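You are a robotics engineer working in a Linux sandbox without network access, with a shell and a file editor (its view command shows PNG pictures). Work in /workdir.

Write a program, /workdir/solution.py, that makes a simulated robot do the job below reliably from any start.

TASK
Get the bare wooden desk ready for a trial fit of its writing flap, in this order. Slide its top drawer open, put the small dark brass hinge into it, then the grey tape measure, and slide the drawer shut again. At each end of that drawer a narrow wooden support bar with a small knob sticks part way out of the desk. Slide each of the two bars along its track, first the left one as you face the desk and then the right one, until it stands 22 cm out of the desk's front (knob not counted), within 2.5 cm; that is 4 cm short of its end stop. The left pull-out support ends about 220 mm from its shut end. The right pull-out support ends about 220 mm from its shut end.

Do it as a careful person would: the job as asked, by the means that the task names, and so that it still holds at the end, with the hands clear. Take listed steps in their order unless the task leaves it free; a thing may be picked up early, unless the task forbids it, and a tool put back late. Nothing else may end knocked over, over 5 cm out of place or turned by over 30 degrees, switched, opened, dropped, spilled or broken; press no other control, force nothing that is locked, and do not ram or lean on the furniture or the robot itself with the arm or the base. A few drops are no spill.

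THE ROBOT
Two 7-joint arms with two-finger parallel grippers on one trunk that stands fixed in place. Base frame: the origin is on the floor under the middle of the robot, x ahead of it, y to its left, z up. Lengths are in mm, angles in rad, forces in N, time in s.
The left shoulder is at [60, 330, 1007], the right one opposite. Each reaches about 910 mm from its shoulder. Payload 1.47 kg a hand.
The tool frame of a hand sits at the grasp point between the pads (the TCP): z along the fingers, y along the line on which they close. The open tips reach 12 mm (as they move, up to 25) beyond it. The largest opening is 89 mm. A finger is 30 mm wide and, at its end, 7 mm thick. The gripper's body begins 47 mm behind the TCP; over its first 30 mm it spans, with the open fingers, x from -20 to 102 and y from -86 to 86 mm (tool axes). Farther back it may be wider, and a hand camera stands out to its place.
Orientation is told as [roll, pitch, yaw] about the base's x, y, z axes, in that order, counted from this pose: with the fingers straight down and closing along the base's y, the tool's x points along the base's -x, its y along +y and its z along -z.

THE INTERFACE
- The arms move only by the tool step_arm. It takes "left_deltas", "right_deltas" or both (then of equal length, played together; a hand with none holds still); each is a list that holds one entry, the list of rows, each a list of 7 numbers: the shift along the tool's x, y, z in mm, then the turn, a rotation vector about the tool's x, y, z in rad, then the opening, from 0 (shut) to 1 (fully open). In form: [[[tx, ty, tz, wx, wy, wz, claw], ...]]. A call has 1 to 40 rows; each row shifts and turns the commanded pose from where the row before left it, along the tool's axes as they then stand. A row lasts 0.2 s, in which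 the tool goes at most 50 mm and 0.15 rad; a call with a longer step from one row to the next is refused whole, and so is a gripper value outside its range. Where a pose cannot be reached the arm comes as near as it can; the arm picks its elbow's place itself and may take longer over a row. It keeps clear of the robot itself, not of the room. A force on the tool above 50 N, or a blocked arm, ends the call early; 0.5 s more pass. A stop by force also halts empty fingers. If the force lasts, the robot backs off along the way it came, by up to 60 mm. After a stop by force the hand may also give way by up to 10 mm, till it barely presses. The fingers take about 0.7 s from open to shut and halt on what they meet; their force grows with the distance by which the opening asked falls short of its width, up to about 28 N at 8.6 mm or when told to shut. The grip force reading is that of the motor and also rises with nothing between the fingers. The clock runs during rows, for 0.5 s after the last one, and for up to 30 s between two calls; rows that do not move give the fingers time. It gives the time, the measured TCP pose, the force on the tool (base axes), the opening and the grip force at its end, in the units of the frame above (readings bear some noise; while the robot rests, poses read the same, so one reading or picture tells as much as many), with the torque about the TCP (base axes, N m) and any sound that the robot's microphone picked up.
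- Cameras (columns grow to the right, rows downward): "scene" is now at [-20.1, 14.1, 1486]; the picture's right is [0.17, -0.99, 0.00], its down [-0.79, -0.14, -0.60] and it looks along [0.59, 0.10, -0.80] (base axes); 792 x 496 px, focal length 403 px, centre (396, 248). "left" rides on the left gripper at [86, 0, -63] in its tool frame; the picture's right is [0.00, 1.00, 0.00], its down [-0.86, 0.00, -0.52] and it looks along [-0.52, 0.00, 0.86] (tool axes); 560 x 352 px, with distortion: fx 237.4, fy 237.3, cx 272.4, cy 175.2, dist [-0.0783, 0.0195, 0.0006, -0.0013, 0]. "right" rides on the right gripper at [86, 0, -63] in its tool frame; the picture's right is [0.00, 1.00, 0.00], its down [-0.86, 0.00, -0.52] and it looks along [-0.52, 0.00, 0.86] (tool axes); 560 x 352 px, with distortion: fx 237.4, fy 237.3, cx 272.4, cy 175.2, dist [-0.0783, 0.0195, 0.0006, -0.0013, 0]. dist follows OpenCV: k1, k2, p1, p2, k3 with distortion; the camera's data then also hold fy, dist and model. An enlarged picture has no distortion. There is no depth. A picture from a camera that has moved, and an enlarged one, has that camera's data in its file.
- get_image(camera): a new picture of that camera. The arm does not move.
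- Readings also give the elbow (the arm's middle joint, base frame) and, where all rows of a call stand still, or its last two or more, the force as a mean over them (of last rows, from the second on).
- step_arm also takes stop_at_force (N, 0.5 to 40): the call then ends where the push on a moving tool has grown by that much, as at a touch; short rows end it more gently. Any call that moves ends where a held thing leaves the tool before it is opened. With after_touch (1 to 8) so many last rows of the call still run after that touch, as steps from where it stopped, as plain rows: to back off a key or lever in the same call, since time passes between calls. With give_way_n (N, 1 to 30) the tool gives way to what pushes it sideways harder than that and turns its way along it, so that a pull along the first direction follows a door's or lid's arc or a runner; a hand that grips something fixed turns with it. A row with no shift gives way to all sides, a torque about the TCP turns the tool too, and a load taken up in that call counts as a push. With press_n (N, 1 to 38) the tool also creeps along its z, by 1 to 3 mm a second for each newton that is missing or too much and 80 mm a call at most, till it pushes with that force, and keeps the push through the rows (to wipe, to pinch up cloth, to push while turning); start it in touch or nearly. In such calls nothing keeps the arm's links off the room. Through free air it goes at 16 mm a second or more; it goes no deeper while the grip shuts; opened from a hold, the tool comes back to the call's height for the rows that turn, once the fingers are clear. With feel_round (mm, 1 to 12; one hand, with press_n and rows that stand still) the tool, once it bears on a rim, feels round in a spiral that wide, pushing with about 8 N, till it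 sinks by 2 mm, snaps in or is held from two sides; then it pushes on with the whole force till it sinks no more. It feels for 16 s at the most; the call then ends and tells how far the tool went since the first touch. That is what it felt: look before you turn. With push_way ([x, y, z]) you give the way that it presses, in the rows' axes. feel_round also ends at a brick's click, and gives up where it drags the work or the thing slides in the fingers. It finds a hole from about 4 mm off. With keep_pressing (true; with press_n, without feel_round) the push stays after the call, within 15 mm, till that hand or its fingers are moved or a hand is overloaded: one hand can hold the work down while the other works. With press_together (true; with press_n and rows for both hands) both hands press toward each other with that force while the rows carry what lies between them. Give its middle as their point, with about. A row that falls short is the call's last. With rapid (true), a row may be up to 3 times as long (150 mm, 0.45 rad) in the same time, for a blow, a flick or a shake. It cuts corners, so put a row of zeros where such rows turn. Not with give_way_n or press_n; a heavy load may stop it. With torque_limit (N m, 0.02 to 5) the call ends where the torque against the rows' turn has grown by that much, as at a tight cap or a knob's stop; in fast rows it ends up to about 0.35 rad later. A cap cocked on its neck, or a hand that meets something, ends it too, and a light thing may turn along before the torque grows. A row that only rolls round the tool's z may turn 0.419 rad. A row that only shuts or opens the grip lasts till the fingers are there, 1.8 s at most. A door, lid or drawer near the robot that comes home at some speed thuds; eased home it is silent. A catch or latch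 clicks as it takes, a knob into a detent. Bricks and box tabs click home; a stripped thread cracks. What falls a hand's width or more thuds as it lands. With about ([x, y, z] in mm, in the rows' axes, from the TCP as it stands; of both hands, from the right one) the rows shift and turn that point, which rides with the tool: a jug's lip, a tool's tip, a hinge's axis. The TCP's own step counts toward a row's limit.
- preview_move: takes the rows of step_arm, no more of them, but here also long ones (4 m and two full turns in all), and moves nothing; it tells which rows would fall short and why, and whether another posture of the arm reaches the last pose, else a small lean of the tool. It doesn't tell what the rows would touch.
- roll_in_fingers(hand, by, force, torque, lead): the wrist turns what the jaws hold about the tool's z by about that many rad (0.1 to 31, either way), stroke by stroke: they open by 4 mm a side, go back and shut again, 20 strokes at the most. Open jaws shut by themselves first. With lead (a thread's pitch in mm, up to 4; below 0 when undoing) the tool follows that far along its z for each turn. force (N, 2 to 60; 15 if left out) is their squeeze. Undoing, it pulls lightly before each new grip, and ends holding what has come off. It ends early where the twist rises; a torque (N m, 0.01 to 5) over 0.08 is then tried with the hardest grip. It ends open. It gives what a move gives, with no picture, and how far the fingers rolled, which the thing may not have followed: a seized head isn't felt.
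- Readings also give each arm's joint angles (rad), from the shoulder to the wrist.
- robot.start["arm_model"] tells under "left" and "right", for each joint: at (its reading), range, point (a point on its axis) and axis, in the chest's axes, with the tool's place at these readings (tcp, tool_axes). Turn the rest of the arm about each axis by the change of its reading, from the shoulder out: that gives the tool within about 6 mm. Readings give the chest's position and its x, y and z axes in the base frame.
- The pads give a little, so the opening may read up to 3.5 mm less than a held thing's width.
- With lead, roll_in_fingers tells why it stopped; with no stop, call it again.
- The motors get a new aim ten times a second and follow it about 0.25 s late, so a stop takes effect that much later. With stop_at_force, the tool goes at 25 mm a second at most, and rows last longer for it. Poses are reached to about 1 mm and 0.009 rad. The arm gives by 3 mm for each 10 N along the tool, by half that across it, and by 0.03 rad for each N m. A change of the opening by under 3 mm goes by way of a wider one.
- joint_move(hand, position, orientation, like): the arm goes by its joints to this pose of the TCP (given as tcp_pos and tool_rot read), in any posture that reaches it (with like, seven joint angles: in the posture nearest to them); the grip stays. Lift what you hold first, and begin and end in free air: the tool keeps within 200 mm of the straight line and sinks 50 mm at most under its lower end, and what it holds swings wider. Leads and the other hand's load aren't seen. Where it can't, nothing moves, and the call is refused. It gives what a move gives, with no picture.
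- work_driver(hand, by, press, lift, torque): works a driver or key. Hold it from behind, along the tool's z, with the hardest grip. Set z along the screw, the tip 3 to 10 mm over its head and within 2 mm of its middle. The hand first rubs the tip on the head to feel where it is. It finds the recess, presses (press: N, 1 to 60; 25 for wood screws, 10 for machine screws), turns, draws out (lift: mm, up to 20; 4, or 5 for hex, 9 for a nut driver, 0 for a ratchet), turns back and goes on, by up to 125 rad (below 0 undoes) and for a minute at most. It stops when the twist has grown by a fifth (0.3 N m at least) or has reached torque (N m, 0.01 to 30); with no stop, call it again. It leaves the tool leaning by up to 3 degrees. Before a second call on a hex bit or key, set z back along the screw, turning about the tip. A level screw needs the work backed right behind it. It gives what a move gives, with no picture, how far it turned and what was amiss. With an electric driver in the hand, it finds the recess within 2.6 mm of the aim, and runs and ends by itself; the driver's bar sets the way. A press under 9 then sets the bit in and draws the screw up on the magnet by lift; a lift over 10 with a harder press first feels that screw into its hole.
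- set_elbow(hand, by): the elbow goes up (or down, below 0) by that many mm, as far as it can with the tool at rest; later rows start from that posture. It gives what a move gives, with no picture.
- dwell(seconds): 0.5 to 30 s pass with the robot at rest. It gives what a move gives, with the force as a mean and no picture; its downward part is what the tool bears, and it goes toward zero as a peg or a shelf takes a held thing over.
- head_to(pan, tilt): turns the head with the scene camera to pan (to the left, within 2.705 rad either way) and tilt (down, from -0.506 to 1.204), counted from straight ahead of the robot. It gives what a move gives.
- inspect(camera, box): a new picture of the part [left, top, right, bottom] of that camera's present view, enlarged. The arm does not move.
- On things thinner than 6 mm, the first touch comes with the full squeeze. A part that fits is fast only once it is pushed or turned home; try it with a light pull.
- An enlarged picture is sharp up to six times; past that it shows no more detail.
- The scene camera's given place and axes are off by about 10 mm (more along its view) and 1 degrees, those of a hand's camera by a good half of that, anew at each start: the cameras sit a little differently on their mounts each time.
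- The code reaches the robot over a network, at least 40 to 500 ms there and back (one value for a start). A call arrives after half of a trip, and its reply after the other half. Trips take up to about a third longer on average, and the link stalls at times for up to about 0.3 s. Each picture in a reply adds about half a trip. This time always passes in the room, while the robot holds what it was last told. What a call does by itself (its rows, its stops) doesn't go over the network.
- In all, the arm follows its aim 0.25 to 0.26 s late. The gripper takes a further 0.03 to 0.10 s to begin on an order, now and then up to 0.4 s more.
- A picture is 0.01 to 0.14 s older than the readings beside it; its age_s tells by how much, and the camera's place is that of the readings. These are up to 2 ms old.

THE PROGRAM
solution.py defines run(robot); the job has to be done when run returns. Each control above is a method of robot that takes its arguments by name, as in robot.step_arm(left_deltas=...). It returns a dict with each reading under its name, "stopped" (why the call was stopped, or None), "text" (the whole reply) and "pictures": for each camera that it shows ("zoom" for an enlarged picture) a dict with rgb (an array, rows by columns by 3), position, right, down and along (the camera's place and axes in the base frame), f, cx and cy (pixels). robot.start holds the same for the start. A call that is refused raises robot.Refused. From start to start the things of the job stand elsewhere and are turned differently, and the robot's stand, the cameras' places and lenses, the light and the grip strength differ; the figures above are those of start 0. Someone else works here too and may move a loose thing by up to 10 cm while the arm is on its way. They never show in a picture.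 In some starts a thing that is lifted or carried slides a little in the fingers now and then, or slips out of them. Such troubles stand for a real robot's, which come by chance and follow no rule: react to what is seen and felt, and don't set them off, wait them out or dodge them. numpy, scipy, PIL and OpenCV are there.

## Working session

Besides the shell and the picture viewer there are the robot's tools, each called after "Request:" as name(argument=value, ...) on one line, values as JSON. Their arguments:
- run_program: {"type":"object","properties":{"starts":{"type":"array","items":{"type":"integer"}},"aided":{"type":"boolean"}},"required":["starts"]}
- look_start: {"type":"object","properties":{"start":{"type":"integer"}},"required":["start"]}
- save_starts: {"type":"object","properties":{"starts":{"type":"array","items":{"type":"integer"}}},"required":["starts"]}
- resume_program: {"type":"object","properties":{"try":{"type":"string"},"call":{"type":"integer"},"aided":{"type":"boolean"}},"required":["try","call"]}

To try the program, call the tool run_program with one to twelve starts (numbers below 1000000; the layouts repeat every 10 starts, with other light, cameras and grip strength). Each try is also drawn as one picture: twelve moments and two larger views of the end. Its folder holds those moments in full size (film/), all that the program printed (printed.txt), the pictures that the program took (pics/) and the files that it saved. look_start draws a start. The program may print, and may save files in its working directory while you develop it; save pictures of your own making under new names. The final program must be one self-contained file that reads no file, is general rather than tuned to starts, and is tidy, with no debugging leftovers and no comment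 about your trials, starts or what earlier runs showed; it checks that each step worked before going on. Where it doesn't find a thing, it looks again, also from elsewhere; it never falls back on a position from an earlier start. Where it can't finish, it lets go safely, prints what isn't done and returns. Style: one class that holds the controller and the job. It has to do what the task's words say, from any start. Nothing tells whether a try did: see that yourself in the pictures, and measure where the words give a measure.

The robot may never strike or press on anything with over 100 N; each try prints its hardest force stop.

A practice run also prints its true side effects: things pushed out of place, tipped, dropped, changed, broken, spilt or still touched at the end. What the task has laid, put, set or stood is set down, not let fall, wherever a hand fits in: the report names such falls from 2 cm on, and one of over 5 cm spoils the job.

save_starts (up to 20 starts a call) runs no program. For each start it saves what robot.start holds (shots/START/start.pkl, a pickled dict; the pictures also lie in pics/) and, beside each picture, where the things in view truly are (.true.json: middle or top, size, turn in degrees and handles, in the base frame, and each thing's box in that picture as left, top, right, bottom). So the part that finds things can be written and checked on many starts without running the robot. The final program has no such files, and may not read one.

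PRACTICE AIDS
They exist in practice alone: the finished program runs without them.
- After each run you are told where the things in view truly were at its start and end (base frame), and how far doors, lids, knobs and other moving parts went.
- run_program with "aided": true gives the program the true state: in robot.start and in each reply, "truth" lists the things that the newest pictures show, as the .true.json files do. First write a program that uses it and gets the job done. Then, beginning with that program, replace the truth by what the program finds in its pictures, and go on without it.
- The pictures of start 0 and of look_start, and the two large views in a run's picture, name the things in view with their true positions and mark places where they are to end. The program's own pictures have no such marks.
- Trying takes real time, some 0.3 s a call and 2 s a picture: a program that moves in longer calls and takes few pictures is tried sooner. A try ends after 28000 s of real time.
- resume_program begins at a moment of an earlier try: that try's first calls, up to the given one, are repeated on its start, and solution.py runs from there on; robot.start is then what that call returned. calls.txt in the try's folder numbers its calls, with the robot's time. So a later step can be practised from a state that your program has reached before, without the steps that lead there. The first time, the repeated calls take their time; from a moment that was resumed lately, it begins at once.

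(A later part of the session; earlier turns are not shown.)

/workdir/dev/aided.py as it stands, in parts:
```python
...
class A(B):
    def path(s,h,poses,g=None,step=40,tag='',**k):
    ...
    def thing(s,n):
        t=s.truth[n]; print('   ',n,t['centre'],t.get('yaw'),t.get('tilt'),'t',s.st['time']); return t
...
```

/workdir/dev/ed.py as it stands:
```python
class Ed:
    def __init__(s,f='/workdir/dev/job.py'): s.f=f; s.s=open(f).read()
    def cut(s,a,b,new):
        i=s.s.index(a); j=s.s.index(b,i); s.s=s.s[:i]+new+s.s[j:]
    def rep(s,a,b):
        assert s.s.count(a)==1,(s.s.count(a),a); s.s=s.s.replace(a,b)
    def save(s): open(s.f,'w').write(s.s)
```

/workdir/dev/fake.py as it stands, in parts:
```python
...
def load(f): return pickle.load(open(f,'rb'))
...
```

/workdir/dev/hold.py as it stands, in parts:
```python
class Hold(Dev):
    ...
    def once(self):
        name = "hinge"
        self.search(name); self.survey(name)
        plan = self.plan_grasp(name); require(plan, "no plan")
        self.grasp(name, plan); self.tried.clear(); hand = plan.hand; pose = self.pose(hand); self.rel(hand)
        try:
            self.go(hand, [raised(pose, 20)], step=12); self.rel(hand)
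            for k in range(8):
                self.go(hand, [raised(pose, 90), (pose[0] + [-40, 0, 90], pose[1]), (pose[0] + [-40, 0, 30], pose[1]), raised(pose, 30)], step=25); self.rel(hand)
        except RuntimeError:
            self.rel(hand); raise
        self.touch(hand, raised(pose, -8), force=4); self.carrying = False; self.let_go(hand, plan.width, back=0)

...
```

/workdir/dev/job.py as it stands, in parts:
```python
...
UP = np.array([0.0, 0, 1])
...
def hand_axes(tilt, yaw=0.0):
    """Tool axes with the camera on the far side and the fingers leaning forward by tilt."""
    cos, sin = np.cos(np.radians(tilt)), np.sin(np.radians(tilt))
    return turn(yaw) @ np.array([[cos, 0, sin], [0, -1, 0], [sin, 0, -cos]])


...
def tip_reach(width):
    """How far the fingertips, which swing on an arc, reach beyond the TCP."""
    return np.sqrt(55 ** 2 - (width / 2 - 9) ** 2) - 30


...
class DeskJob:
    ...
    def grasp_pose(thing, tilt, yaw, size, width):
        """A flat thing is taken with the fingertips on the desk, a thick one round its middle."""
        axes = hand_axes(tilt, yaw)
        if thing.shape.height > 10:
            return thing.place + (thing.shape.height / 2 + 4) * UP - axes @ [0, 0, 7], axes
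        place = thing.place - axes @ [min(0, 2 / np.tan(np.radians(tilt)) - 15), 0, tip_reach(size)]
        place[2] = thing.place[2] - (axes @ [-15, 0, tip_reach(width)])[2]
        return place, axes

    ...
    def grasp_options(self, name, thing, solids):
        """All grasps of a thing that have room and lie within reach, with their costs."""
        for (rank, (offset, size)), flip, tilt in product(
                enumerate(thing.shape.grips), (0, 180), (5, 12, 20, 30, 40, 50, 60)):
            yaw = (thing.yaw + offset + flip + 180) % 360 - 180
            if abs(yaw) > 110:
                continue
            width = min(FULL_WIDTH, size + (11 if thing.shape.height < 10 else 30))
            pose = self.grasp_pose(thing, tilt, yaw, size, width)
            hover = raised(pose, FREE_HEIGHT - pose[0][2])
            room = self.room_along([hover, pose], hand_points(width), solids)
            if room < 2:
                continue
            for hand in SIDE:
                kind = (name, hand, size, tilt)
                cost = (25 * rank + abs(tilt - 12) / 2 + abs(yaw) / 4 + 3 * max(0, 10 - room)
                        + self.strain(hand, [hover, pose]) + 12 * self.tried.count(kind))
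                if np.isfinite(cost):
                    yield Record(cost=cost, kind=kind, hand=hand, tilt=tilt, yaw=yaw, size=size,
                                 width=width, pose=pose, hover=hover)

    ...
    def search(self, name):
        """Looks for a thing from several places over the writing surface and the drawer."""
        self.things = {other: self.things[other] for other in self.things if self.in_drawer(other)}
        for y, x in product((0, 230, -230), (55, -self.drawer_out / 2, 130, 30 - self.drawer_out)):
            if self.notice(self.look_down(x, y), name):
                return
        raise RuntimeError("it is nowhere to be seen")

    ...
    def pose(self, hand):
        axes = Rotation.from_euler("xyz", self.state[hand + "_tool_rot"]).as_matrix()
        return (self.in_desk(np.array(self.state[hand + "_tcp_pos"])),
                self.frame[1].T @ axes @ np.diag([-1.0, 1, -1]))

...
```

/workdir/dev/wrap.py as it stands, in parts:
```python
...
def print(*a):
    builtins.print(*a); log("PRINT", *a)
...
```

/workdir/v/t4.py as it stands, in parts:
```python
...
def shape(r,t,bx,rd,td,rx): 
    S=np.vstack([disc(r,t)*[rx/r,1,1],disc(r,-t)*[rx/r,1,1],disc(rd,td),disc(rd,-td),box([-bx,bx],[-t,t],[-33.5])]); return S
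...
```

```bash
cd /workdir && for s in 52 56 60 37 36 45 61 62; do echo "## $s"; grep -E "REL|PRINT|plan|left the tool|heard" runs/023_start$s/log.txt | sed -e "s/'//g" -e 's/  */ /g' -e 's/; the comm.*//' | cut -c1-120 | uniq -c; done
```

```text
## 52
      1  plan {cost: 24.1, hand: left, tilt: 20, yaw: -0.2, size: 50, lift: 20}
      1  REL [-19.5 0.1 19.4] z 762.0 yaw 180.0 tilt 0 w50.3
      1  REL [-19.1 0.1 18.6] z 779.0 yaw 180.0 tilt 0 w50.3
      1  REL [-19.2 -0.4 18.7] z 792.0 yaw 180.0 tilt 0 w50.3
      1  REL [-18.5 0.4 19.3] z 794.0 yaw 180.0 tilt 0 w50.3
      1  38 t72 once l [ 51.2 88.1 830.2] tilt 21 yaw -0 w0.1 F [-1. -0.4 -2.1] stopped in row 9 (left hand): the held thing lef
      1  REL [ 0.8 -1.8 73.1] z 762.0 yaw -180.0 tilt 0 w0.1
      1 PRINT Trying to hold: it has slipped out of the fingers.
      1  plan {cost: 20.4, hand: left, tilt: 20, yaw: 0.5, size: 50, lift: 20}
      1  REL [-18.9 -0.6 19.3] z 762.0 yaw -180.0 tilt 0 w50.2
      1  REL [-19.3 0.3 18.7] z 780.0 yaw -180.0 tilt 0 w50.2
      1  REL [-18.4 -0. 18.5] z 792.0 yaw -180.0 tilt 0 w50.2
      1  REL [-19.2 0.1 18.9] z 793.0 yaw -180.0 tilt 0 w50.2
      1  REL [-19.3 0.1 19.2] z 793.0 yaw -180.0 tilt 0 w50.2
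      1  61 t115 once l [ 47.1 89.2 843.5] tilt 20 yaw 0 w0.0 F [ 0. -1.4 -1.3] stopped in row 8 (left hand): the held thing lef
      1  REL [-0.5 -1.9 86.3] z 762.0 yaw -178.0 tilt 0 w0.0
      1 PRINT Trying to hold: it has slipped out of the fingers.
      1  plan {cost: 17.5, hand: left, tilt: 20, yaw: 1.3, size: 50, lift: 20}
      1 PRINT Trying to hold: it is not where it was seen before.
## 56
      1  plan {cost: 23.6, hand: left, tilt: 50, yaw: -0.7, size: 50, lift: 20}
      1  REL [-19.3 -0.1 13.4] z 763.0 yaw -180.0 tilt 0 w49.7
      1  REL [-18.9 0.6 13.6] z 782.0 yaw -180.0 tilt 0 w49.7
      1  REL [-19.2 0.5 13.5] z 793.0 yaw -180.0 tilt 0 w49.7
      1  REL [-19.9 0.4 13.4] z 794.0 yaw 180.0 tilt 0 w49.7
      1  REL [-19.7 0.2 13.6] z 790.0 yaw -180.0 tilt 0 w49.7
      1  39 t82 once l [ 82.1 90.8 815.7] tilt 50 yaw 0 w0.0 F [ 0.2 -0.5 -0.2] stopped in row 10 (left hand): the held thing le
      1  REL [-69.7 -0.9 0.4] z 762.0 yaw 180.0 tilt 0 w0.0
      1 PRINT Trying to hold: it has slipped out of the fingers.
      1  plan {cost: 4.0, hand: left, tilt: 20, yaw: 0.0, size: 50, lift: 20}
      1  REL [-18.7 0.5 18.4] z 763.0 yaw 180.0 tilt 0 w49.9
      1  REL [-18.8 -0.1 18.5] z 781.0 yaw 180.0 tilt 1 w49.9
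      1  REL [-18.6 -0.5 19.1] z 792.0 yaw 180.0 tilt 0 w49.9
      1  REL [-18.4 -0.2 18.8] z 795.0 yaw 180.0 tilt 1 w49.9
      1  REL [-18.7 -0.3 19.4] z 793.0 yaw -180.0 tilt 1 w49.9
      1  REL [-19.4 0.3 18.6] z 792.0 yaw 180.0 tilt 1 w49.9
      1  REL [-18.9 0.1 18.5] z 791.0 yaw -180.0 tilt 0 w49.9
      1  REL [-18.5 0.2 19.5] z 791.0 yaw 180.0 tilt 0 w49.9
      1  REL [-18.8 -0.5 19.1] z 794.0 yaw -180.0 tilt 1 w49.9
      1  REL [-19.4 0.7 18.8] z 793.0 yaw 180.0 tilt 0 w49.9
      1  plan {cost: 4.0, hand: left, tilt: 20, yaw: -0.2, size: 50, lift: 20}
      1  REL [-20. 0.4 17.7] z 763.0 yaw 180.0 tilt 0 w49.9
      1  REL [-20.5 -0. 17.9] z 780.0 yaw 180.0 tilt 1 w49.9
      1  REL [-20.5 0.5 17.8] z 795.0 yaw 180.0 tilt 0 w49.9
      1  REL [-20.3 -0.3 18.1] z 790.0 yaw 180.0 tilt 0 w49.9
      1  REL [-20. 0.2 18.2] z 792.0 yaw 180.0 tilt 0 w49.9
      1  REL [-20.2 -0.2 18.5] z 794.0 yaw 180.0 tilt 0 w49.9
      1  REL [-20.2 -0.2 18.1] z 793.0 yaw 180.0 tilt 0 w49.9
      1  REL [-20.7 0.1 18.1] z 791.0 yaw 180.0 tilt 0 w49.9
      1  93 t204 once l [ 10.8 87.1 859.5] tilt 20 yaw -0 w0.1 F [-0.6 -1. -2.5] stopped in row 8 (left hand): the held thing le
      1  REL [-309. 44.6 788.4] z 13.0 yaw -41.0 tilt 69 w0.1
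      1 PRINT Trying to hold: it has slipped out of the fingers.
## 60
      1  plan {cost: 21.7, hand: left, tilt: 12, yaw: -0.7, size: 50, lift: 20}
      1  REL [-14.8 0.3 21. ] z 762.0 yaw -180.0 tilt 0 w50.3
      1  REL [-14.7 -0.4 20.7] z 780.0 yaw -180.0 tilt 0 w50.3
      1  REL [-14.9 0.3 20.6] z 793.0 yaw -180.0 tilt 0 w50.3
      1  37 t64 once l [ 60.6 85.1 814. ] tilt 12 yaw -0 w0.0 F [ 0. 0.1 -0.1] stopped in row 10 (left hand): the held thing lef
      1  REL [-16.6 -3.3 49.7] z 762.0 yaw 178.0 tilt 0 w0.0
      1 PRINT Trying to hold: it has slipped out of the fingers.
      1  plan {cost: 5.6, hand: left, tilt: 20, yaw: -2.1, size: 50, lift: 20}
      1 PRINT Trying to hold: it is not where it was seen before.
      1  plan {cost: 17.2, hand: left, tilt: 30, yaw: -10.8, size: 50, lift: 20}
      1  REL [-21.5 0.2 15.7] z 763.0 yaw 169.0 tilt 0 w49.8
      1  REL [-21.9 0.5 16.5] z 780.0 yaw 169.0 tilt 0 w49.8
      1  REL [-21.6 -0.4 16.7] z 793.0 yaw 169.0 tilt 0 w49.8
      1  REL [-21.5 -0.3 15.8] z 793.0 yaw 169.0 tilt 0 w49.8
      1  REL [-21. -0.6 16.3] z 793.0 yaw 169.0 tilt 0 w49.8
      1  REL [-22.4 -0. 17.4] z 791.0 yaw 169.0 tilt 0 w49.8
      1  REL [-22.9 0.3 17.6] z 791.0 yaw 169.0 tilt 0 w49.8
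      1  REL [-22.5 0.4 17.4] z 791.0 yaw 169.0 tilt 0 w49.8
      1  REL [-22.8 0.1 17.1] z 790.0 yaw 170.0 tilt 0 w49.8
      1  REL [-22.7 0.3 17.4] z 791.0 yaw 169.0 tilt 0 w49.8
## 37
      1  plan {cost: 24.1, hand: left, tilt: 60, yaw: 0.4, size: 50, lift: 20}
      1  REL [-16.5 -0.3 14.3] z 763.0 yaw 180.0 tilt 0 w49.9
      1  REL [-17.3 0.6 13.9] z 781.0 yaw 180.0 tilt 0 w49.9
      1  REL [-16.7 0.5 14.2] z 794.0 yaw 180.0 tilt 0 w49.9
      1  REL [-17.2 -0.2 14.4] z 791.0 yaw 180.0 tilt 0 w49.9
      1  REL [-17.1 0.4 14.8] z 792.0 yaw 180.0 tilt 0 w49.9
      1  REL [-16.9 -0.3 14.5] z 794.0 yaw 180.0 tilt 0 w49.9
      1  REL [-17.5 -0.1 13.8] z 794.0 yaw 180.0 tilt 0 w49.9
      1  REL [-16.8 -0.4 14.1] z 792.0 yaw 180.0 tilt 0 w49.9
      1  REL [-17. 0.3 14.2] z 793.0 yaw 179.0 tilt 0 w49.9
      1  46 t106 once l [ 47.4 87. 872.1] tilt 60 yaw -1 w0.5 F [ 0. -0.1 -0.4] stopped in row 6 (left hand): the held thing lef
      1  REL [-83.3 -20.9 75.9] z 762.0 yaw 171.0 tilt 0 w0.5
      1 PRINT Trying to hold: it has slipped out of the fingers.
      1  plan {cost: 11.5, hand: left, tilt: 30, yaw: -9.9, size: 50, lift: 20}
      1  REL [-20.3 0.4 16.2] z 763.0 yaw 171.0 tilt 0 w49.9
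      1  REL [-20.5 0.2 16.9] z 781.0 yaw 171.0 tilt 0 w49.9
      1  REL [-20.5 0.5 17.3] z 791.0 yaw 171.0 tilt 0 w49.9
      1  68 t158 once l [ 79.5 102.4 816.4] tilt 30 yaw -9 w0.0 F [-0.6 -0.6 -0.4] stopped in row 10 (left hand): the held thing
      1  REL [-45.7 11.1 36.5] z 762.0 yaw 165.0 tilt 0 w0.0
      1 PRINT Trying to hold: it has slipped out of the fingers.
      1  plan {cost: 12.8, hand: left, tilt: 30, yaw: -15.1, size: 50, lift: 20}
      1  REL [-20.3 0.4 16.4] z 763.0 yaw 165.0 tilt 0 w50.0
      1  REL [-20.3 -0.1 17.2] z 781.0 yaw 165.0 tilt 0 w50.0
      1  REL [-20.8 0.1 17.1] z 793.0 yaw 165.0 tilt 0 w50.0
      1  REL [-21.1 -0.5 17. ] z 792.0 yaw 165.0 tilt 0 w50.0
      1  REL [-30.7 8.2 40.1] z 767.0 yaw -178.0 tilt 3 w39.6
      1  94 t216 once l [ 65.1 91.9 817.4] tilt 30 yaw -14 w0.0 F [ 0.3 -0.4 0.7] stopped in row 1 (left hand): the held thing l
      1  REL [-33.8 7.9 44.4] z 762.0 yaw -180.0 tilt 0 w0.0
      1 PRINT Trying to hold: it has slipped out of the fingers.
## 36
      1  plan {cost: 23.5, hand: left, tilt: 50, yaw: -0.9, size: 50, lift: 20}
      1  REL [-18.9 0.3 13.6] z 763.0 yaw 180.0 tilt 0 w50.0
      1  REL [-20.1 0.3 13.8] z 781.0 yaw 180.0 tilt 0 w49.8
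      1  REL [-19.1 -0.2 13.9] z 794.0 yaw 180.0 tilt 0 w49.8
      1  REL [-19.8 0.3 14.3] z 791.0 yaw 180.0 tilt 0 w49.8
      1  REL [-18.9 0.2 14.2] z 792.0 yaw 180.0 tilt 0 w49.8
      1  REL [-19.7 0.2 14.4] z 790.0 yaw 180.0 tilt 0 w49.8
      1  REL [-21.2 0.2 15.8] z 791.0 yaw -180.0 tilt 0 w49.8
      1  REL [-21.5 0.5 14.8] z 791.0 yaw -180.0 tilt 0 w49.8
      1  REL [-21.3 -0.2 16.3] z 790.0 yaw -180.0 tilt 0 w49.8
      1  REL [-21.2 0.2 15.4] z 789.0 yaw -180.0 tilt 0 w49.8
      1  plan {cost: 24.3, hand: left, tilt: 60, yaw: -1.1, size: 50, lift: 20}
      1  REL [-17.2 0.3 13.6] z 763.0 yaw 180.0 tilt 0 w50.2
      1  REL [-17.5 0.3 14. ] z 781.0 yaw 180.0 tilt 0 w50.2
      1  REL [-17.3 0.5 13.8] z 793.0 yaw 180.0 tilt 0 w50.2
      1  REL [-17.4 -0.1 13.9] z 793.0 yaw 179.0 tilt 0 w50.2
      1  REL [-17.6 -0.1 13.4] z 793.0 yaw 179.0 tilt 0 w50.2
      1  REL [-17.6 0.1 14. ] z 791.0 yaw 179.0 tilt 0 w50.2
      1  REL [-17.1 -0. 13.9] z 793.0 yaw 179.0 tilt 0 w50.2
      1  REL [-17.5 0.4 13.5] z 793.0 yaw 179.0 tilt 0 w50.2
      1  REL [-18. -0.4 13.6] z 794.0 yaw 179.0 tilt 0 w50.2
      1  REL [-17.8 0.5 13.6] z 791.0 yaw 179.0 tilt 0 w50.2
      1  plan {cost: 24.3, hand: left, tilt: 50, yaw: -1.8, size: 50, lift: 20}
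      1  REL [-18.3 0.1 14.7] z 763.0 yaw 179.0 tilt 0 w50.1
      1  REL [-18.7 0.2 14.5] z 780.0 yaw 179.0 tilt 0 w50.1
      1  REL [-19.1 -0.3 15. ] z 794.0 yaw 179.0 tilt 0 w50.1
      1  REL [-18.6 -0.2 14.6] z 793.0 yaw 179.0 tilt 0 w50.1
      1  REL [-18.9 -0.3 14.8] z 791.0 yaw 179.0 tilt 0 w50.1
      1  REL [-18.7 -0.1 15.1] z 792.0 yaw 179.0 tilt 0 w50.1
      1  REL [-18.5 0.1 14.4] z 793.0 yaw 179.0 tilt 0 w50.1
      1  REL [-19.3 -0.3 14.6] z 793.0 yaw 179.0 tilt 0 w50.1
      1  REL [-18.4 0.3 14.6] z 793.0 yaw 179.0 tilt 0 w50.1
      1  REL [-18.9 0.3 15.1] z 791.0 yaw 179.0 tilt 0 w50.1
## 45
      1  plan {cost: 23.7, hand: left, tilt: 50, yaw: -0.6, size: 50, lift: 20}
      1  REL [-20.1 -0.1 13.8] z 762.0 yaw 180.0 tilt 0 w49.3
      1  REL [-19.8 -0.3 12.6] z 782.0 yaw 180.0 tilt 0 w49.3
      1  REL [-19.5 -0.4 13.3] z 793.0 yaw 180.0 tilt 0 w49.3
      1  REL [-20.1 -0.1 13.9] z 792.0 yaw -180.0 tilt 0 w49.3
      1  REL [-20.2 0.1 13.8] z 792.0 yaw -180.0 tilt 0 w49.3
      1  REL [-19.9 -0.2 12.4] z 794.0 yaw 179.0 tilt 0 w49.3
      1  REL [-20. 0.5 13.2] z 791.0 yaw -180.0 tilt 0 w49.3
      1  REL [-19.9 -0.3 13.4] z 793.0 yaw 180.0 tilt 0 w49.3
      1  REL [-20.4 0.3 13.7] z 793.0 yaw 180.0 tilt 0 w49.3
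      1  REL [-19.7 0.4 13.4] z 793.0 yaw -180.0 tilt 0 w49.3
      1  plan {cost: 23.2, hand: left, tilt: 50, yaw: 0.9, size: 50, lift: 20}
      1  REL [-19.5 0.5 13. ] z 763.0 yaw 180.0 tilt 0 w49.7
      1  REL [-19.1 -0.2 13.4] z 782.0 yaw 180.0 tilt 0 w49.7
      1  REL [-21.6 0.2 14.9] z 789.0 yaw -180.0 tilt 0 w49.7
      1  REL [-21.9 0.5 15.6] z 792.0 yaw -180.0 tilt 0 w49.7
      1  REL [-21.9 -0.3 15.8] z 787.0 yaw -180.0 tilt 0 w49.7
      1  REL [-21.6 0.2 15.5] z 791.0 yaw 180.0 tilt 0 w49.7
      1  REL [-22. 0.4 15.6] z 790.0 yaw -180.0 tilt 0 w49.7
      1  REL [-21.6 -0.4 15.1] z 788.0 yaw -180.0 tilt 1 w49.7
      1  REL [-21.7 0.2 15.6] z 791.0 yaw 180.0 tilt 0 w49.7
      1  71 t139 once l [ 82.1 91.8 814.5] tilt 50 yaw -0 w0.0 F [-0.3 -0.1 -0.9] stopped in row 10 (left hand): the held thing 
      1  REL [-67. -1.3 1.5] z 762.0 yaw 179.0 tilt 0 w0.0
      1 PRINT Trying to hold: it has slipped out of the fingers.
      1  plan {cost: 0.7, hand: left, tilt: 12, yaw: -2.8, size: 50, lift: 20}
      1  REL [-15.5 0.3 19.8] z 763.0 yaw 179.0 tilt 0 w50.1
      1  REL [-15.5 0.5 20.5] z 780.0 yaw 179.0 tilt 0 w50.1
      1  91 t174 once l [ 14.7 92.7 840.4] tilt 12 yaw -1 w0.0 F [ 0.1 0.5 -1.5] stopped in row 9 (left hand): the held thing le
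      1  REL [ 6.9 -0.1 81.6] z 762.0 yaw 179.0 tilt 0 w0.0
      1 PRINT Trying to hold: it has slipped out of the fingers.
## 61
      1  plan {cost: 22.1, hand: left, tilt: 50, yaw: -1.2, size: 50, lift: 20}
      1  REL [-19.4 0.2 13.3] z 763.0 yaw 180.0 tilt 0 w49.5
      1  REL [-19.7 0.4 13.2] z 781.0 yaw 180.0 tilt 0 w49.5
      1  REL [-22. -0.4 15.3] z 790.0 yaw -180.0 tilt 1 w49.5
      1  REL [-21.6 0. 14.9] z 790.0 yaw -180.0 tilt 1 w49.5
      1  REL [-21.7 0.4 15.2] z 790.0 yaw 180.0 tilt 1 w49.5
      1  REL [-21.8 0. 15.1] z 791.0 yaw 180.0 tilt 1 w49.5
      1  REL [-22.3 0.4 15.9] z 788.0 yaw -180.0 tilt 1 w49.5
      1  REL [-22.2 -0. 14.9] z 790.0 yaw -180.0 tilt 1 w49.5
      1  REL [-22.4 -0.1 14.9] z 789.0 yaw 180.0 tilt 1 w49.5
      1  REL [-22. 0.2 15.6] z 790.0 yaw -180.0 tilt 1 w49.5
      1  plan {cost: 20.9, hand: left, tilt: 50, yaw: -0.8, size: 50, lift: 20}
      1  REL [-19.2 -0.3 14.6] z 762.0 yaw 180.0 tilt 0 w49.9
      1  REL [-19.3 -0.4 14.4] z 781.0 yaw 180.0 tilt 0 w49.9
      1  REL [-18.7 -0.7 14.2] z 792.0 yaw 180.0 tilt 0 w49.9
      1  REL [-19.2 0.1 14.1] z 793.0 yaw -180.0 tilt 0 w49.7
      1  REL [-19.5 0.2 14.3] z 792.0 yaw 180.0 tilt 0 w49.7
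      1  REL [-19.4 0. 14.7] z 791.0 yaw 180.0 tilt 0 w49.7
      1  REL [-19.3 0.5 14.2] z 792.0 yaw 180.0 tilt 0 w49.7
      1  REL [-19.8 0.1 14.5] z 792.0 yaw 180.0 tilt 0 w49.7
      1  REL [-20.6 -0. 15.6] z 790.0 yaw -180.0 tilt 0 w49.7
      1  71 t152 once l [ 83.4 92.3 864.9] tilt 51 yaw 0 w0.3 F [1.8 1.3 2.6] stopped in row 4 (left hand): the held thing left 
      1  REL [-82.1 7.5 62.2] z 762.0 yaw -178.0 tilt 0 w0.3
      1 PRINT Trying to hold: it has slipped out of the fingers.
      1  plan {cost: 24.2, hand: left, tilt: 60, yaw: 0.9, size: 50, lift: 20}
      1  REL [-17.7 0. 12. ] z 763.0 yaw -178.0 tilt 0 w49.8
      1  REL [-17.6 0.6 12.2] z 782.0 yaw -178.0 tilt 0 w49.8
      1  REL [-20.9 0.5 13.8] z 789.0 yaw -178.0 tilt 0 w49.6
      1  REL [-21.1 -0.1 13.9] z 789.0 yaw -178.0 tilt 0 w49.6
      1  REL [-21.4 0.4 13.7] z 790.0 yaw -178.0 tilt 0 w49.6
      1  REL [-21. -0.2 14. ] z 789.0 yaw -178.0 tilt 0 w49.6
      1  REL [-20.8 0.5 13.4] z 789.0 yaw -178.0 tilt 0 w49.6
      1  REL [-20.5 0.4 14.1] z 790.0 yaw -178.0 tilt 0 w49.6
      1  REL [-21.3 0.1 13.6] z 789.0 yaw -178.0 tilt 0 w49.6
      1  98 t212 once l [ 38. 83.7 816.7] tilt 60 yaw 2 w0.0 F [ 0. 0.3 -0.5] stopped in row 10 (left hand): the held thing left
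      1  REL [-28.6 1.5 59.9] z 762.0 yaw -180.0 tilt 0 w0.0
      1 PRINT Trying to hold: it has slipped out of the fingers.
## 62
      1  plan {cost: 24.0, hand: left, tilt: 60, yaw: -0.2, size: 50, lift: 20}
      1  REL [-18. -0. 13.4] z 762.0 yaw -180.0 tilt 0 w50.1
      1  REL [-17.3 0.4 13.4] z 780.0 yaw -180.0 tilt 0 w50.1
      1  REL [-18.5 0.3 13. ] z 793.0 yaw -180.0 tilt 0 w50.1
      1  REL [-17.6 0.3 13.1] z 793.0 yaw -180.0 tilt 0 w50.1
      1  REL [-17.7 0.4 12.9] z 791.0 yaw -180.0 tilt 0 w50.1
      1  REL [-18. 0.2 12.7] z 793.0 yaw 180.0 tilt 0 w50.1
      1  REL [-17.7 0.7 13.3] z 792.0 yaw -180.0 tilt 0 w50.1
      1  REL [-17.5 0.3 13. ] z 792.0 yaw -180.0 tilt 0 w50.1
      1  REL [-18.2 0.3 13.3] z 792.0 yaw 180.0 tilt 0 w50.1
      1  REL [-18.1 -0.3 12.6] z 795.0 yaw -180.0 tilt 0 w50.1
      1  plan {cost: 22.3, hand: left, tilt: 50, yaw: -0.6, size: 50, lift: 20}
      1  REL [-19. 0.2 13.8] z 763.0 yaw -180.0 tilt 0 w49.4
      1  REL [-19.7 -0.3 13.9] z 781.0 yaw -180.0 tilt 0 w49.4
      1  REL [-19.7 0.3 13.5] z 792.0 yaw -180.0 tilt 0 w49.4
      1  REL [-19.4 0. 13.4] z 793.0 yaw -179.0 tilt 0 w49.4
      1  REL [-20.1 -0.1 13.9] z 792.0 yaw -179.0 tilt 0 w49.4
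      1  REL [-19.2 0.2 13.4] z 793.0 yaw -180.0 tilt 0 w49.4
      1  REL [-19.7 -0.1 14.4] z 792.0 yaw -180.0 tilt 0 w49.4
      1  REL [-19.3 -0.4 13.7] z 791.0 yaw -180.0 tilt 0 w49.4
      1  REL [-19.5 -0.4 13.9] z 793.0 yaw -180.0 tilt 0 w49.4
      1  REL [-19.6 -0.3 13.5] z 794.0 yaw -180.0 tilt 0 w49.4
      1  plan {cost: 24.1, hand: left, tilt: 60, yaw: -0.4, size: 50, lift: 20}
      1  REL [-18. -0.5 11.9] z 763.0 yaw -180.0 tilt 0 w49.9
      1  REL [-17.7 -0. 12.4] z 781.0 yaw -180.0 tilt 0 w49.9
      1  REL [-18.7 -0.1 12.2] z 793.0 yaw -180.0 tilt 0 w49.9
      1  REL [-18. 0.2 12. ] z 793.0 yaw -180.0 tilt 0 w49.9
      1  REL [-18.4 0.7 12.5] z 792.0 yaw -180.0 tilt 0 w49.9
      1  REL [-18.1 0.2 12. ] z 795.0 yaw -180.0 tilt 0 w49.9
      1  REL [-18.8 -0.1 12.1] z 790.0 yaw -180.0 tilt 0 w49.9
      1  REL [-18.3 0.1 12.5] z 793.0 yaw -180.0 tilt 0 w49.9
      1  REL [-18.3 0.3 11.9] z 792.0 yaw -180.0 tilt 0 w49.9
      1  REL [-18.5 0.2 12.7] z 792.0 yaw -180.0 tilt 0 w49.9
```

```bash
cd /workdir && grep -B4 "grip has missed" runs/019_start58/log.txt | cut -c1-130; echo; grep -h -B1 "grasp/pinch" runs/01[3-9]*/log.txt runs/02*/log.txt | python -c "
import sys,re,numpy as np
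L=[l for l in sys.stdin if not l.startswith('--')]
from collections import defaultdict
D=defaultdict(list)
for a,b in zip(L[::2],L[1::2]):
    if 'touch;' not in a: continue
    f=lambda l:(np.array(re.search(r'\[([^\]]*)\] tilt',l)[1].split(),float),int(re.search(r'tilt (\S+)',l)[1]),float(re.search(r' w(\S+) F',l)[1]),float(re.search(r'F \[([^\]]*)\]',l)[1].split()[2]))
    pa,t,wa,fa=f(a); pb,_,wb,fb=f(b); tr=np.sqrt(55**2-(wa/2-9)**2)-30; r=np.radians(t)
    D[(int(round(t/5)*5),round(wa/3.5))].append((pa[2]-760-15*np.sin(r)-tr*np.cos(r),fa,fb,wb))
for k in sorted(D):
    v=np.array(D[k]); print(k,len(v),'gap',v[:,0].mean().round(2),v[:,0].min().round(2),v[:,0].max().round(2),'F',v[:,1].mean().round(1),v[:,2].mean().round(1),'w',v[:,3].min(),v[:,3].max())
"; python - <<'EOF'
import pickle
p=pickle.load(open('/workdir/runs/019_start58/p14.pkl','rb')); print(p['truth']['brass hinge']); print(p['st']['left_tool_rot'])
EOF
```

```text
    see hinge [ 45.8 151.3 760. ] yaw 99 h5 s0.62  true [ 45.5 152.8 762. ] -81 tilt 0
 67 t121 stow/stow/grasp l [ 43.8 151.2 794.6] tilt 5 yaw 9 w54.0 F [-0.2 -0.5 -0.2]  
 68 t123 stow/grasp/touch l [ 43.7 151.  783.4] tilt 5 yaw 9 w54.0 F [-0.1 -0.6  0.8] stopped in row 8 (left hand): touch; the com
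 69 t125 grasp/pinch/set_width l [ 45.9 151.2 790. ] tilt 5 yaw 10 w0.0 F [-0.6  0.3 10.3]  
PRINT Trying to put the hinge into the drawer: the grip has missed.
--
    see hinge [ 47.7 152.8 760. ] yaw 103 h5 s0.62  true [ 47.8 152.7 762. ] -77 tilt 0
 85 t152 stow/stow/grasp l [ 45.6 152.1 792.1] tilt 5 yaw 13 w53.7 F [ 0.1 -0.3 -0.2]  
 86 t154 stow/grasp/touch l [ 46.  152.  783.7] tilt 5 yaw 13 w53.7 F [-0.6  1.1  0.2] stopped in row 6 (left hand): touch; the co
 87 t157 grasp/pinch/set_width l [ 47.4 151.8 789.9] tilt 5 yaw 13 w0.0 F [1.3 0.  8.8]  
PRINT Trying to put the hinge into the drawer: the grip has missed.

(5, 15) 2 gap 0.33 0.21 0.45 F 0.5 9.6 w 0.0 0.0
(10, 15) 3 gap 0.32 0.19 0.51 F 0.6 3.9 w 42.7 42.9
(10, 17) 9 gap 0.3 0.23 0.39 F 0.2 3.3 w 49.6 50.3
(20, 15) 3 gap 0.24 0.14 0.39 F 0.4 3.6 w 42.6 43.0
(20, 17) 11 gap 0.2 0.05 0.39 F 0.5 3.6 w 49.7 50.3
(30, 15) 2 gap 0.4 0.4 0.4 F 0.7 3.3 w 43.0 43.0
(30, 17) 10 gap 0.27 -0.06 0.66 F 0.5 3.6 w 49.7 50.2
(40, 15) 2 gap 0.19 0.11 0.26 F 0.6 2.2 w 43.0 43.0
(40, 17) 4 gap 0.11 -0.01 0.23 F 0.4 3.4 w 49.5 50.1
(50, 15) 2 gap 0.19 0.19 0.2 F 0.2 2.3 w 42.7 42.9
(50, 17) 30 gap 0.22 0.01 0.51 F 0.5 2.8 w 49.3 50.3
(60, 15) 2 gap 0.22 0.12 0.32 F 0.3 3.0 w 42.9 43.1
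(60, 17) 7 gap 0.09 -0.03 0.28 F 0.8 2.8 w 49.8 50.2
{'name': 'brass hinge', 'centre': [703.0, 243.0, 762.0], 'size': [24.0, 50.0, 5.0], 'yaw': -81.0, 'tilt': 0, 'foot_top_z': [760.0, 765.0]}
[-0.003, 0.086, -2.978]
```

```bash
cd /workdir && python - <<'EOF'
import sys; sys.path.insert(0,'dev')
from ed import Ed
e=Ed()
e.cut('''        """A flat thing is taken with the fingertips on the desk''','''        place[2] = thing.place[2] - (axes @ [-15, 0, tip_reach(width)])[2]''','''        """Takes a thick thing round its middle, a flat one with the tips' corners on the desk."""
        axes = hand_axes(tilt, yaw)
        if thing.shape.height > 10:
            return thing.place + (thing.shape.height / 2 + 4) * UP - axes @ [0, 0, 7], axes
        place = thing.place - axes @ [0.6 / np.tan(np.radians(tilt)) - 15, 0, tip_reach(size)]
''')
e.rep('(0, 180), (5, 12, 20, 30, 40, 50, 60)):','(0, 180), (12, 20, 30, 40, 50, 60)):')
e.rep('abs(tilt - 12) / 2','abs(tilt - 20) / 2')
e.save()
h=Ed('/workdir/dev/hold.py')
h.rep('(pose[0] + [-40, 0, 90], pose[1]), (pose[0] + [-40, 0, 30], pose[1])','(pose[0] + [0, 12, 90], pose[1]), (pose[0] + [0, 12, 30], pose[1])')
h.rep('range(8)','range(10)')
h.save()
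EOF
cat dev/job.py dev/wrap.py dev/hold.py > solution.py; cat v/mc.py
```

```text
import sys; sys.path.insert(0,'/workdir/dev')
from fake import *
import collections
LAY=[(618,212),(690,150),(668,64),(568,-8),(668,-84),(668,299),(718,222),(668,-69),(633,100),(718,298)]
rng=np.random.default_rng(int(sys.argv[2])); name={'h':'hinge','t':'tape measure'}[sys.argv[1]]
def th(n,x,y,yaw,k=0): return Record(place=np.array([x,y,760.]),yaw=yaw,shape=SHAPES[n][k],score=1)
st=load('runs/013_start20/p07.pkl')
out=[]
while len(out)<int(sys.argv[3]):
    l=rng.integers(10); J=DeskJob(Fake(st)); J.frame=(np.array([LAY[l][0]+22.,LAY[l][1],0]),np.eye(3)); J.drawer_out=240
    J.things={'hinge':th('hinge',90,90,0),'tape measure':th('tape measure',90,0,0),'dish':th('dish',105,250,0)}
    if name!='hinge': del J.things['hinge']
    r=rng.uniform(30,100); a=rng.uniform(0,2*np.pi); t=J.things[name]; t.place=t.place+[r*np.cos(a),r*np.sin(a),0]; t.yaw=rng.uniform(0,180)
    b=J.body(t)
    if b[:,0].min()<0 or clearance(np.vstack([b,t.place+[0,0,2]]),J.solids(name))<3: continue
    J.busy=J.nearer_hand(t.place); t0=time.time()
    p=J.plan_grasp(name); kind='grasp'
    if p is None:
        kind='none'
        if name=='hinge':
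            p=J.plan_drag(name); kind='drag' if p else 'none'
    out.append((l,*t.place[:2],t.yaw,kind,p and p.cost,p and getattr(p,'tilt',None),p and getattr(p,'yaw',None),p and getattr(p,'size',None),p and getattr(p,'shift',None),time.time()-t0))
print(collections.Counter(o[4] for o in out), 'max time',max(o[-1] for o in out))
print(collections.Counter((o[6],o[8]) for o in out if o[4]=='grasp'))
for o in out:
    if o[4]=='none': print('L%d %.0f %.0f yaw %.0f'%o[:4])
pickle.dump(out,open(f'v/mc_{sys.argv[1]}.pkl','wb'))
```

Request:
run_program(starts=[52,60,70,72,73,78,80,82], aided=true)

```text
start 52: the program ran to its end; ended at 202 s after 100 calls; force stops 0; side effects: none; picture: runs/024_start52/film.png
truly, at the start (base frame, mm): top desk drawer middle [861.0, 64.0, 670.0], slid to 0.0 (shut 0.0, open 300.0); brass hinge middle [771.0, 154.0, 762.0], turned 180.0 degrees; tape measure middle [780.0, 64.0, 793.0], turned 180.0 degrees; left pull-out support middle [799.0, 452.0, 686.0], slid to 100.0 (shut 0.0, open 260.0); right pull-out support middle [799.0, -324.0, 686.0], slid to 100.0 (shut 0.0, open 260.0); steel parts dish middle [795.0, 314.0, 781.0], turned 180.0 degrees
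truly, at the end (base frame, mm): top desk drawer middle [861.0, 64.0, 670.0], slid to 0.0 (shut 0.0, open 300.0); brass hinge middle [773.0, 153.0, 762.0], turned 180.0 degrees; tape measure middle [780.0, 64.0, 793.0], turned 180.0 degrees; left pull-out support middle [799.0, 452.0, 686.0], slid to 100.0 (shut 0.0, open 260.0); right pull-out support middle [799.0, -324.0, 686.0], slid to 100.0 (shut 0.0, open 260.0)
truly, parts that move: top desk drawer slides from 0 (shut) to 300 (open) mm: 0 at the start, 0 to 0 on the way, 0 at the end; left pull-out support slides from 0 (shut) to 260 (open) mm: 100 at the start, 100 to 100 on the way, 100 at the end; right pull-out support slides from 0 (shut) to 260 (open) mm: 100 at the start, 100 to 100 on the way, 100 at the end; second desk drawer slides from 0 (shut) to 300 (open) mm: 0 at the start, 0 to 0 on the way, 0 at the end; third desk drawer slides from 0 (shut) to 300 (open) mm: 0 at the start, 0 to 0 on the way, 0 at the end
Trying to hold: it has slipped out of the fingers.

start 60: the program ran to its end; ended at 202 s after 107 calls; force stops 0; side effects: none; picture: runs/024_start60/film.png
truly, at the start (base frame, mm): top desk drawer middle [811.0, 212.0, 670.0], slid to 0.0 (shut 0.0, open 300.0); brass hinge middle [721.0, 302.0, 762.0], turned 180.0 degrees; tape measure middle [730.0, 212.0, 793.0], turned 180.0 degrees; left pull-out support middle [749.0, 600.0, 686.0], slid to 100.0 (shut 0.0, open 260.0); right pull-out support middle [749.0, -176.0, 686.0], slid to 100.0 (shut 0.0, open 260.0); steel parts dish middle [745.0, 462.0, 781.0], turned 180.0 degrees; dusty shelf board middle [745.0, 12.0, 764.0], turned -89.0 degrees
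truly, at the end (base frame, mm): top desk drawer middle [811.0, 212.0, 670.0], slid to 0.0 (shut 0.0, open 300.0); brass hinge middle [720.0, 314.0, 762.0], turned -179.0 degrees; tape measure middle [730.0, 212.0, 793.0], turned 180.0 degrees; left pull-out support middle [749.0, 600.0, 686.0], slid to 100.0 (shut 0.0, open 260.0); right pull-out support middle [749.0, -176.0, 686.0], slid to 100.0 (shut 0.0, open 260.0)
truly, parts that move: top desk drawer slides from 0 (shut) to 300 (open) mm: 0 at the start, 0 to 0 on the way, 0 at the end; left pull-out support slides from 0 (shut) to 260 (open) mm: 100 at the start, 100 to 100 on the way, 100 at the end; right pull-out support slides from 0 (shut) to 260 (open) mm: 100 at the start, 100 to 100 on the way, 100 at the end; second desk drawer slides from 0 (shut) to 300 (open) mm: 0 at the start, 0 to 0 on the way, 0 at the end; third desk drawer slides from 0 (shut) to 300 (open) mm: 0 at the start, 0 to 0 on the way, 0 at the end
Trying to hold: it has slipped out of the fingers.

start 70: the program ran to its end; ended at 209 s after 102 calls; force stops 0; side effects: none; picture: runs/024_start70/film.png
truly, at the start (base frame, mm): top desk drawer middle [811.0, 212.0, 670.0], slid to 0.0 (shut 0.0, open 300.0); brass hinge middle [721.0, 302.0, 762.0], turned 180.0 degrees; tape measure middle [730.0, 212.0, 793.0], turned 180.0 degrees; left pull-out support middle [749.0, 600.0, 686.0], slid to 100.0 (shut 0.0, open 260.0); right pull-out support middle [749.0, -176.0, 686.0], slid to 100.0 (shut 0.0, open 260.0); dusty shelf board middle [745.0, 12.0, 764.0], turned -89.0 degrees; steel parts dish middle [745.0, 462.0, 781.0], turned 180.0 degrees
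truly, at the end (base frame, mm): top desk drawer middle [811.0, 212.0, 670.0], slid to 0.0 (shut 0.0, open 300.0); brass hinge middle [720.0, 311.0, 762.0], turned 179.0 degrees; tape measure middle [730.0, 212.0, 793.0], turned 180.0 degrees; left pull-out support middle [749.0, 600.0, 686.0], slid to 100.0 (shut 0.0, open 260.0); right pull-out support middle [749.0, -176.0, 686.0], slid to 100.0 (shut 0.0, open 260.0)
truly, parts that move: top desk drawer slides from 0 (shut) to 300 (open) mm: 0 at the start, 0 to 0 on the way, 0 at the end; left pull-out support slides from 0 (shut) to 260 (open) mm: 100 at the start, 100 to 100 on the way, 100 at the end; right pull-out support slides from 0 (shut) to 260 (open) mm: 100 at the start, 100 to 100 on the way, 100 at the end; second desk drawer slides from 0 (shut) to 300 (open) mm: 0 at the start, 0 to 0 on the way, 0 at the end; third desk drawer slides from 0 (shut) to 300 (open) mm: 0 at the start, 0 to 0 on the way, 0 at the end
Trying to hold: it has slipped out of the fingers.

start 72: the program ran to its end; ended at 201 s after 105 calls; force stops 0; side effects: none; picture: runs/024_start72/film.png
truly, at the start (base frame, mm): top desk drawer middle [861.0, 64.0, 670.0], slid to 0.0 (shut 0.0, open 300.0); brass hinge middle [771.0, 154.0, 762.0], turned 180.0 degrees; tape measure middle [780.0, 64.0, 793.0], turned 180.0 degrees; left pull-out support middle [799.0, 452.0, 686.0], slid to 100.0 (shut 0.0, open 260.0); right pull-out support middle [799.0, -324.0, 686.0], slid to 100.0 (shut 0.0, open 260.0); dusty shelf board middle [795.0, -136.0, 764.0], turned -89.0 degrees
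truly, at the end (base frame, mm): top desk drawer middle [861.0, 64.0, 670.0], slid to 0.0 (shut 0.0, open 300.0); brass hinge middle [771.0, 151.0, 762.0], turned -179.0 degrees; tape measure middle [780.0, 64.0, 793.0], turned 180.0 degrees; left pull-out support middle [799.0, 452.0, 686.0], slid to 100.0 (shut 0.0, open 260.0); right pull-out support middle [799.0, -324.0, 686.0], slid to 100.0 (shut 0.0, open 260.0)
truly, parts that move: top desk drawer slides from 0 (shut) to 300 (open) mm: 0 at the start, 0 to 0 on the way, 0 at the end; left pull-out support slides from 0 (shut) to 260 (open) mm: 100 at the start, 100 to 100 on the way, 100 at the end; right pull-out support slides from 0 (shut) to 260 (open) mm: 100 at the start, 100 to 100 on the way, 100 at the end; second desk drawer slides from 0 (shut) to 300 (open) mm: 0 at the start, 0 to 0 on the way, 0 at the end; third desk drawer slides from 0 (shut) to 300 (open) mm: 0 at the start, 0 to 0 on the way, 0 at the end
Trying to hold: it has slipped out of the fingers.

start 73: the program ran to its end; ended at 228 s after 102 calls; force stops 0; side effects: none; picture: runs/024_start73/film.png
truly, at the start (base frame, mm): top desk drawer middle [761.0, -8.0, 670.0], slid to 0.0 (shut 0.0, open 300.0); brass hinge middle [671.0, 82.0, 762.0], turned 180.0 degrees; tape measure middle [680.0, -8.0, 793.0], turned 180.0 degrees; left pull-out support middle [699.0, 380.0, 686.0], slid to 100.0 (shut 0.0, open 260.0); right pull-out support middle [699.0, -396.0, 686.0], slid to 100.0 (shut 0.0, open 260.0); steel parts dish middle [695.0, 242.0, 781.0], turned 180.0 degrees; small wooden knob middle [869.0, 61.0, 770.0], turned 180.0 degrees; dusty shelf board middle [695.0, -208.0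, 764.0], turned -89.0 degrees; small wooden knob middle [889.0, 1.0, 770.0], turned 180.0 degrees; small wooden knob middle [868.0, -59.0, 770.0], turned 180.0 degrees; dyed sample board middle [910.0, 262.0, 1067.0], turned -87.0 degrees
truly, at the end (base frame, mm): top desk drawer middle [761.0, -8.0, 670.0], slid to 0.0 (shut 0.0, open 300.0); brass hinge middle [668.0, 115.0, 762.0], turned 179.0 degrees; tape measure middle [680.0, -8.0, 793.0], turned 180.0 degrees; left pull-out support middle [699.0, 380.0, 686.0], slid to 100.0 (shut 0.0, open 260.0); right pull-out support middle [699.0, -396.0, 686.0], slid to 100.0 (shut 0.0, open 260.0)
truly, parts that move: top desk drawer slides from 0 (shut) to 300 (open) mm: 0 at the start, 0 to 0 on the way, 0 at the end; left pull-out support slides from 0 (shut) to 260 (open) mm: 100 at the start, 100 to 100 on the way, 100 at the end; right pull-out support slides from 0 (shut) to 260 (open) mm: 100 at the start, 100 to 100 on the way, 100 at the end; second desk drawer slides from 0 (shut) to 300 (open) mm: 0 at the start, 0 to 0 on the way, 0 at the end; third desk drawer slides from 0 (shut) to 300 (open) mm: 0 at the start, 0 to 0 on the way, 0 at the end
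Trying to hold: it has slipped out of the fingers.
Trying to hold: it has slipped out of the fingers.
Trying to hold: it has slipped out of the fingers.

start 78: the program ran to its end; ended at 147 s after 79 calls; force stops 0; side effects: none; picture: runs/024_start78/film.png
truly, at the start (base frame, mm): top desk drawer middle [826.0, 100.0, 670.0], slid to 0.0 (shut 0.0, open 300.0); brass hinge middle [736.0, 190.0, 762.0], turned 180.0 degrees; tape measure middle [745.0, 100.0, 793.0], turned 180.0 degrees; left pull-out support middle [764.0, 488.0, 686.0], slid to 100.0 (shut 0.0, open 260.0); right pull-out support middle [764.0, -288.0, 686.0], slid to 100.0 (shut 0.0, open 260.0); dusty shelf board middle [760.0, -100.0, 764.0], turned -89.0 degrees; steel parts dish middle [760.0, 350.0, 781.0], turned 180.0 degrees
truly, at the end (base frame, mm): top desk drawer middle [826.0, 100.0, 670.0], slid to 0.0 (shut 0.0, open 300.0); brass hinge middle [733.0, 185.0, 762.0], turned 178.0 degrees; tape measure middle [745.0, 100.0, 793.0], turned 180.0 degrees; left pull-out support middle [764.0, 488.0, 686.0], slid to 100.0 (shut 0.0, open 260.0); right pull-out support middle [764.0, -288.0, 686.0], slid to 100.0 (shut 0.0, open 260.0)
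truly, parts that move: top desk drawer slides from 0 (shut) to 300 (open) mm: 0 at the start, 0 to 0 on the way, 0 at the end; left pull-out support slides from 0 (shut) to 260 (open) mm: 100 at the start, 100 to 100 on the way, 100 at the end; right pull-out support slides from 0 (shut) to 260 (open) mm: 100 at the start, 100 to 100 on the way, 100 at the end; second desk drawer slides from 0 (shut) to 300 (open) mm: 0 at the start, 0 to 0 on the way, 0 at the end; third desk drawer slides from 0 (shut) to 300 (open) mm: 0 at the start, 0 to 0 on the way, 0 at the end
Trying to hold: it has slipped out of the fingers.
Trying to hold: it has slipped out of the fingers.
Trying to hold: it has slipped out of the fingers.

start 80: the program ran to its end; ended at 235 s after 105 calls; force stops 0; side effects: none; picture: runs/024_start80/film.png
truly, at the start (base frame, mm): top desk drawer middle [811.0, 212.0, 670.0], slid to 0.0 (shut 0.0, open 300.0); brass hinge middle [721.0, 302.0, 762.0], turned 180.0 degrees; tape measure middle [730.0, 212.0, 793.0], turned 180.0 degrees; left pull-out support middle [749.0, 600.0, 686.0], slid to 100.0 (shut 0.0, open 260.0); right pull-out support middle [749.0, -176.0, 686.0], slid to 100.0 (shut 0.0, open 260.0); steel parts dish middle [745.0, 462.0, 781.0], turned 180.0 degrees; dusty shelf board middle [745.0, 12.0, 764.0], turned -89.0 degrees
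truly, at the end (base frame, mm): top desk drawer middle [811.0, 212.0, 670.0], slid to 0.0 (shut 0.0, open 300.0); brass hinge middle [720.0, 301.0, 762.0], turned 179.0 degrees; tape measure middle [730.0, 212.0, 793.0], turned 180.0 degrees; left pull-out support middle [749.0, 600.0, 686.0], slid to 100.0 (shut 0.0, open 260.0); right pull-out support middle [749.0, -176.0, 686.0], slid to 100.0 (shut 0.0, open 260.0)
truly, parts that move: top desk drawer slides from 0 (shut) to 300 (open) mm: 0 at the start, 0 to 0 on the way, 0 at the end; left pull-out support slides from 0 (shut) to 260 (open) mm: 100 at the start, 100 to 100 on the way, 100 at the end; right pull-out support slides from 0 (shut) to 260 (open) mm: 100 at the start, 100 to 100 on the way, 100 at the end; second desk drawer slides from 0 (shut) to 300 (open) mm: 0 at the start, 0 to 0 on the way, 0 at the end; third desk drawer slides from 0 (shut) to 300 (open) mm: 0 at the start, 0 to 0 on the way, 0 at the end
Trying to hold: it has slipped out of the fingers.

start 82: the program ran to its end; ended at 178 s after 95 calls; force stops 0; side effects: none; picture: runs/024_start82/film.png
truly, at the start (base frame, mm): top desk drawer middle [861.0, 64.0, 670.0], slid to 0.0 (shut 0.0, open 300.0); brass hinge middle [771.0, 154.0, 762.0], turned 180.0 degrees; tape measure middle [780.0, 64.0, 793.0], turned 180.0 degrees; left pull-out support middle [799.0, 452.0, 686.0], slid to 100.0 (shut 0.0, open 260.0); right pull-out support middle [799.0, -324.0, 686.0], slid to 100.0 (shut 0.0, open 260.0); dusty shelf board middle [795.0, -136.0, 764.0], turned -89.0 degrees; steel parts dish middle [795.0, 314.0, 781.0], turned 180.0 degrees; yellow buffing cloth middle [1016.0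, -155.0, 1061.0]
truly, at the end (base frame, mm): top desk drawer middle [861.0, 64.0, 670.0], slid to 0.0 (shut 0.0, open 300.0); brass hinge middle [772.0, 150.0, 762.0], turned 179.0 degrees; tape measure middle [780.0, 64.0, 793.0], turned 180.0 degrees; left pull-out support middle [799.0, 452.0, 686.0], slid to 100.0 (shut 0.0, open 260.0); right pull-out support middle [799.0, -324.0, 686.0], slid to 100.0 (shut 0.0, open 260.0)
truly, parts that move: top desk drawer slides from 0 (shut) to 300 (open) mm: 0 at the start, 0 to 0 on the way, 0 at the end; left pull-out support slides from 0 (shut) to 260 (open) mm: 100 at the start, 100 to 100 on the way, 100 at the end; right pull-out support slides from 0 (shut) to 260 (open) mm: 100 at the start, 100 to 100 on the way, 100 at the end; second desk drawer slides from 0 (shut) to 300 (open) mm: 0 at the start, 0 to 0 on the way, 0 at the end; third desk drawer slides from 0 (shut) to 300 (open) mm: 0 at the start, 0 to 0 on the way, 0 at the end
Trying to hold: it has slipped out of the fingers.
Trying to hold: it has slipped out of the fingers.
```

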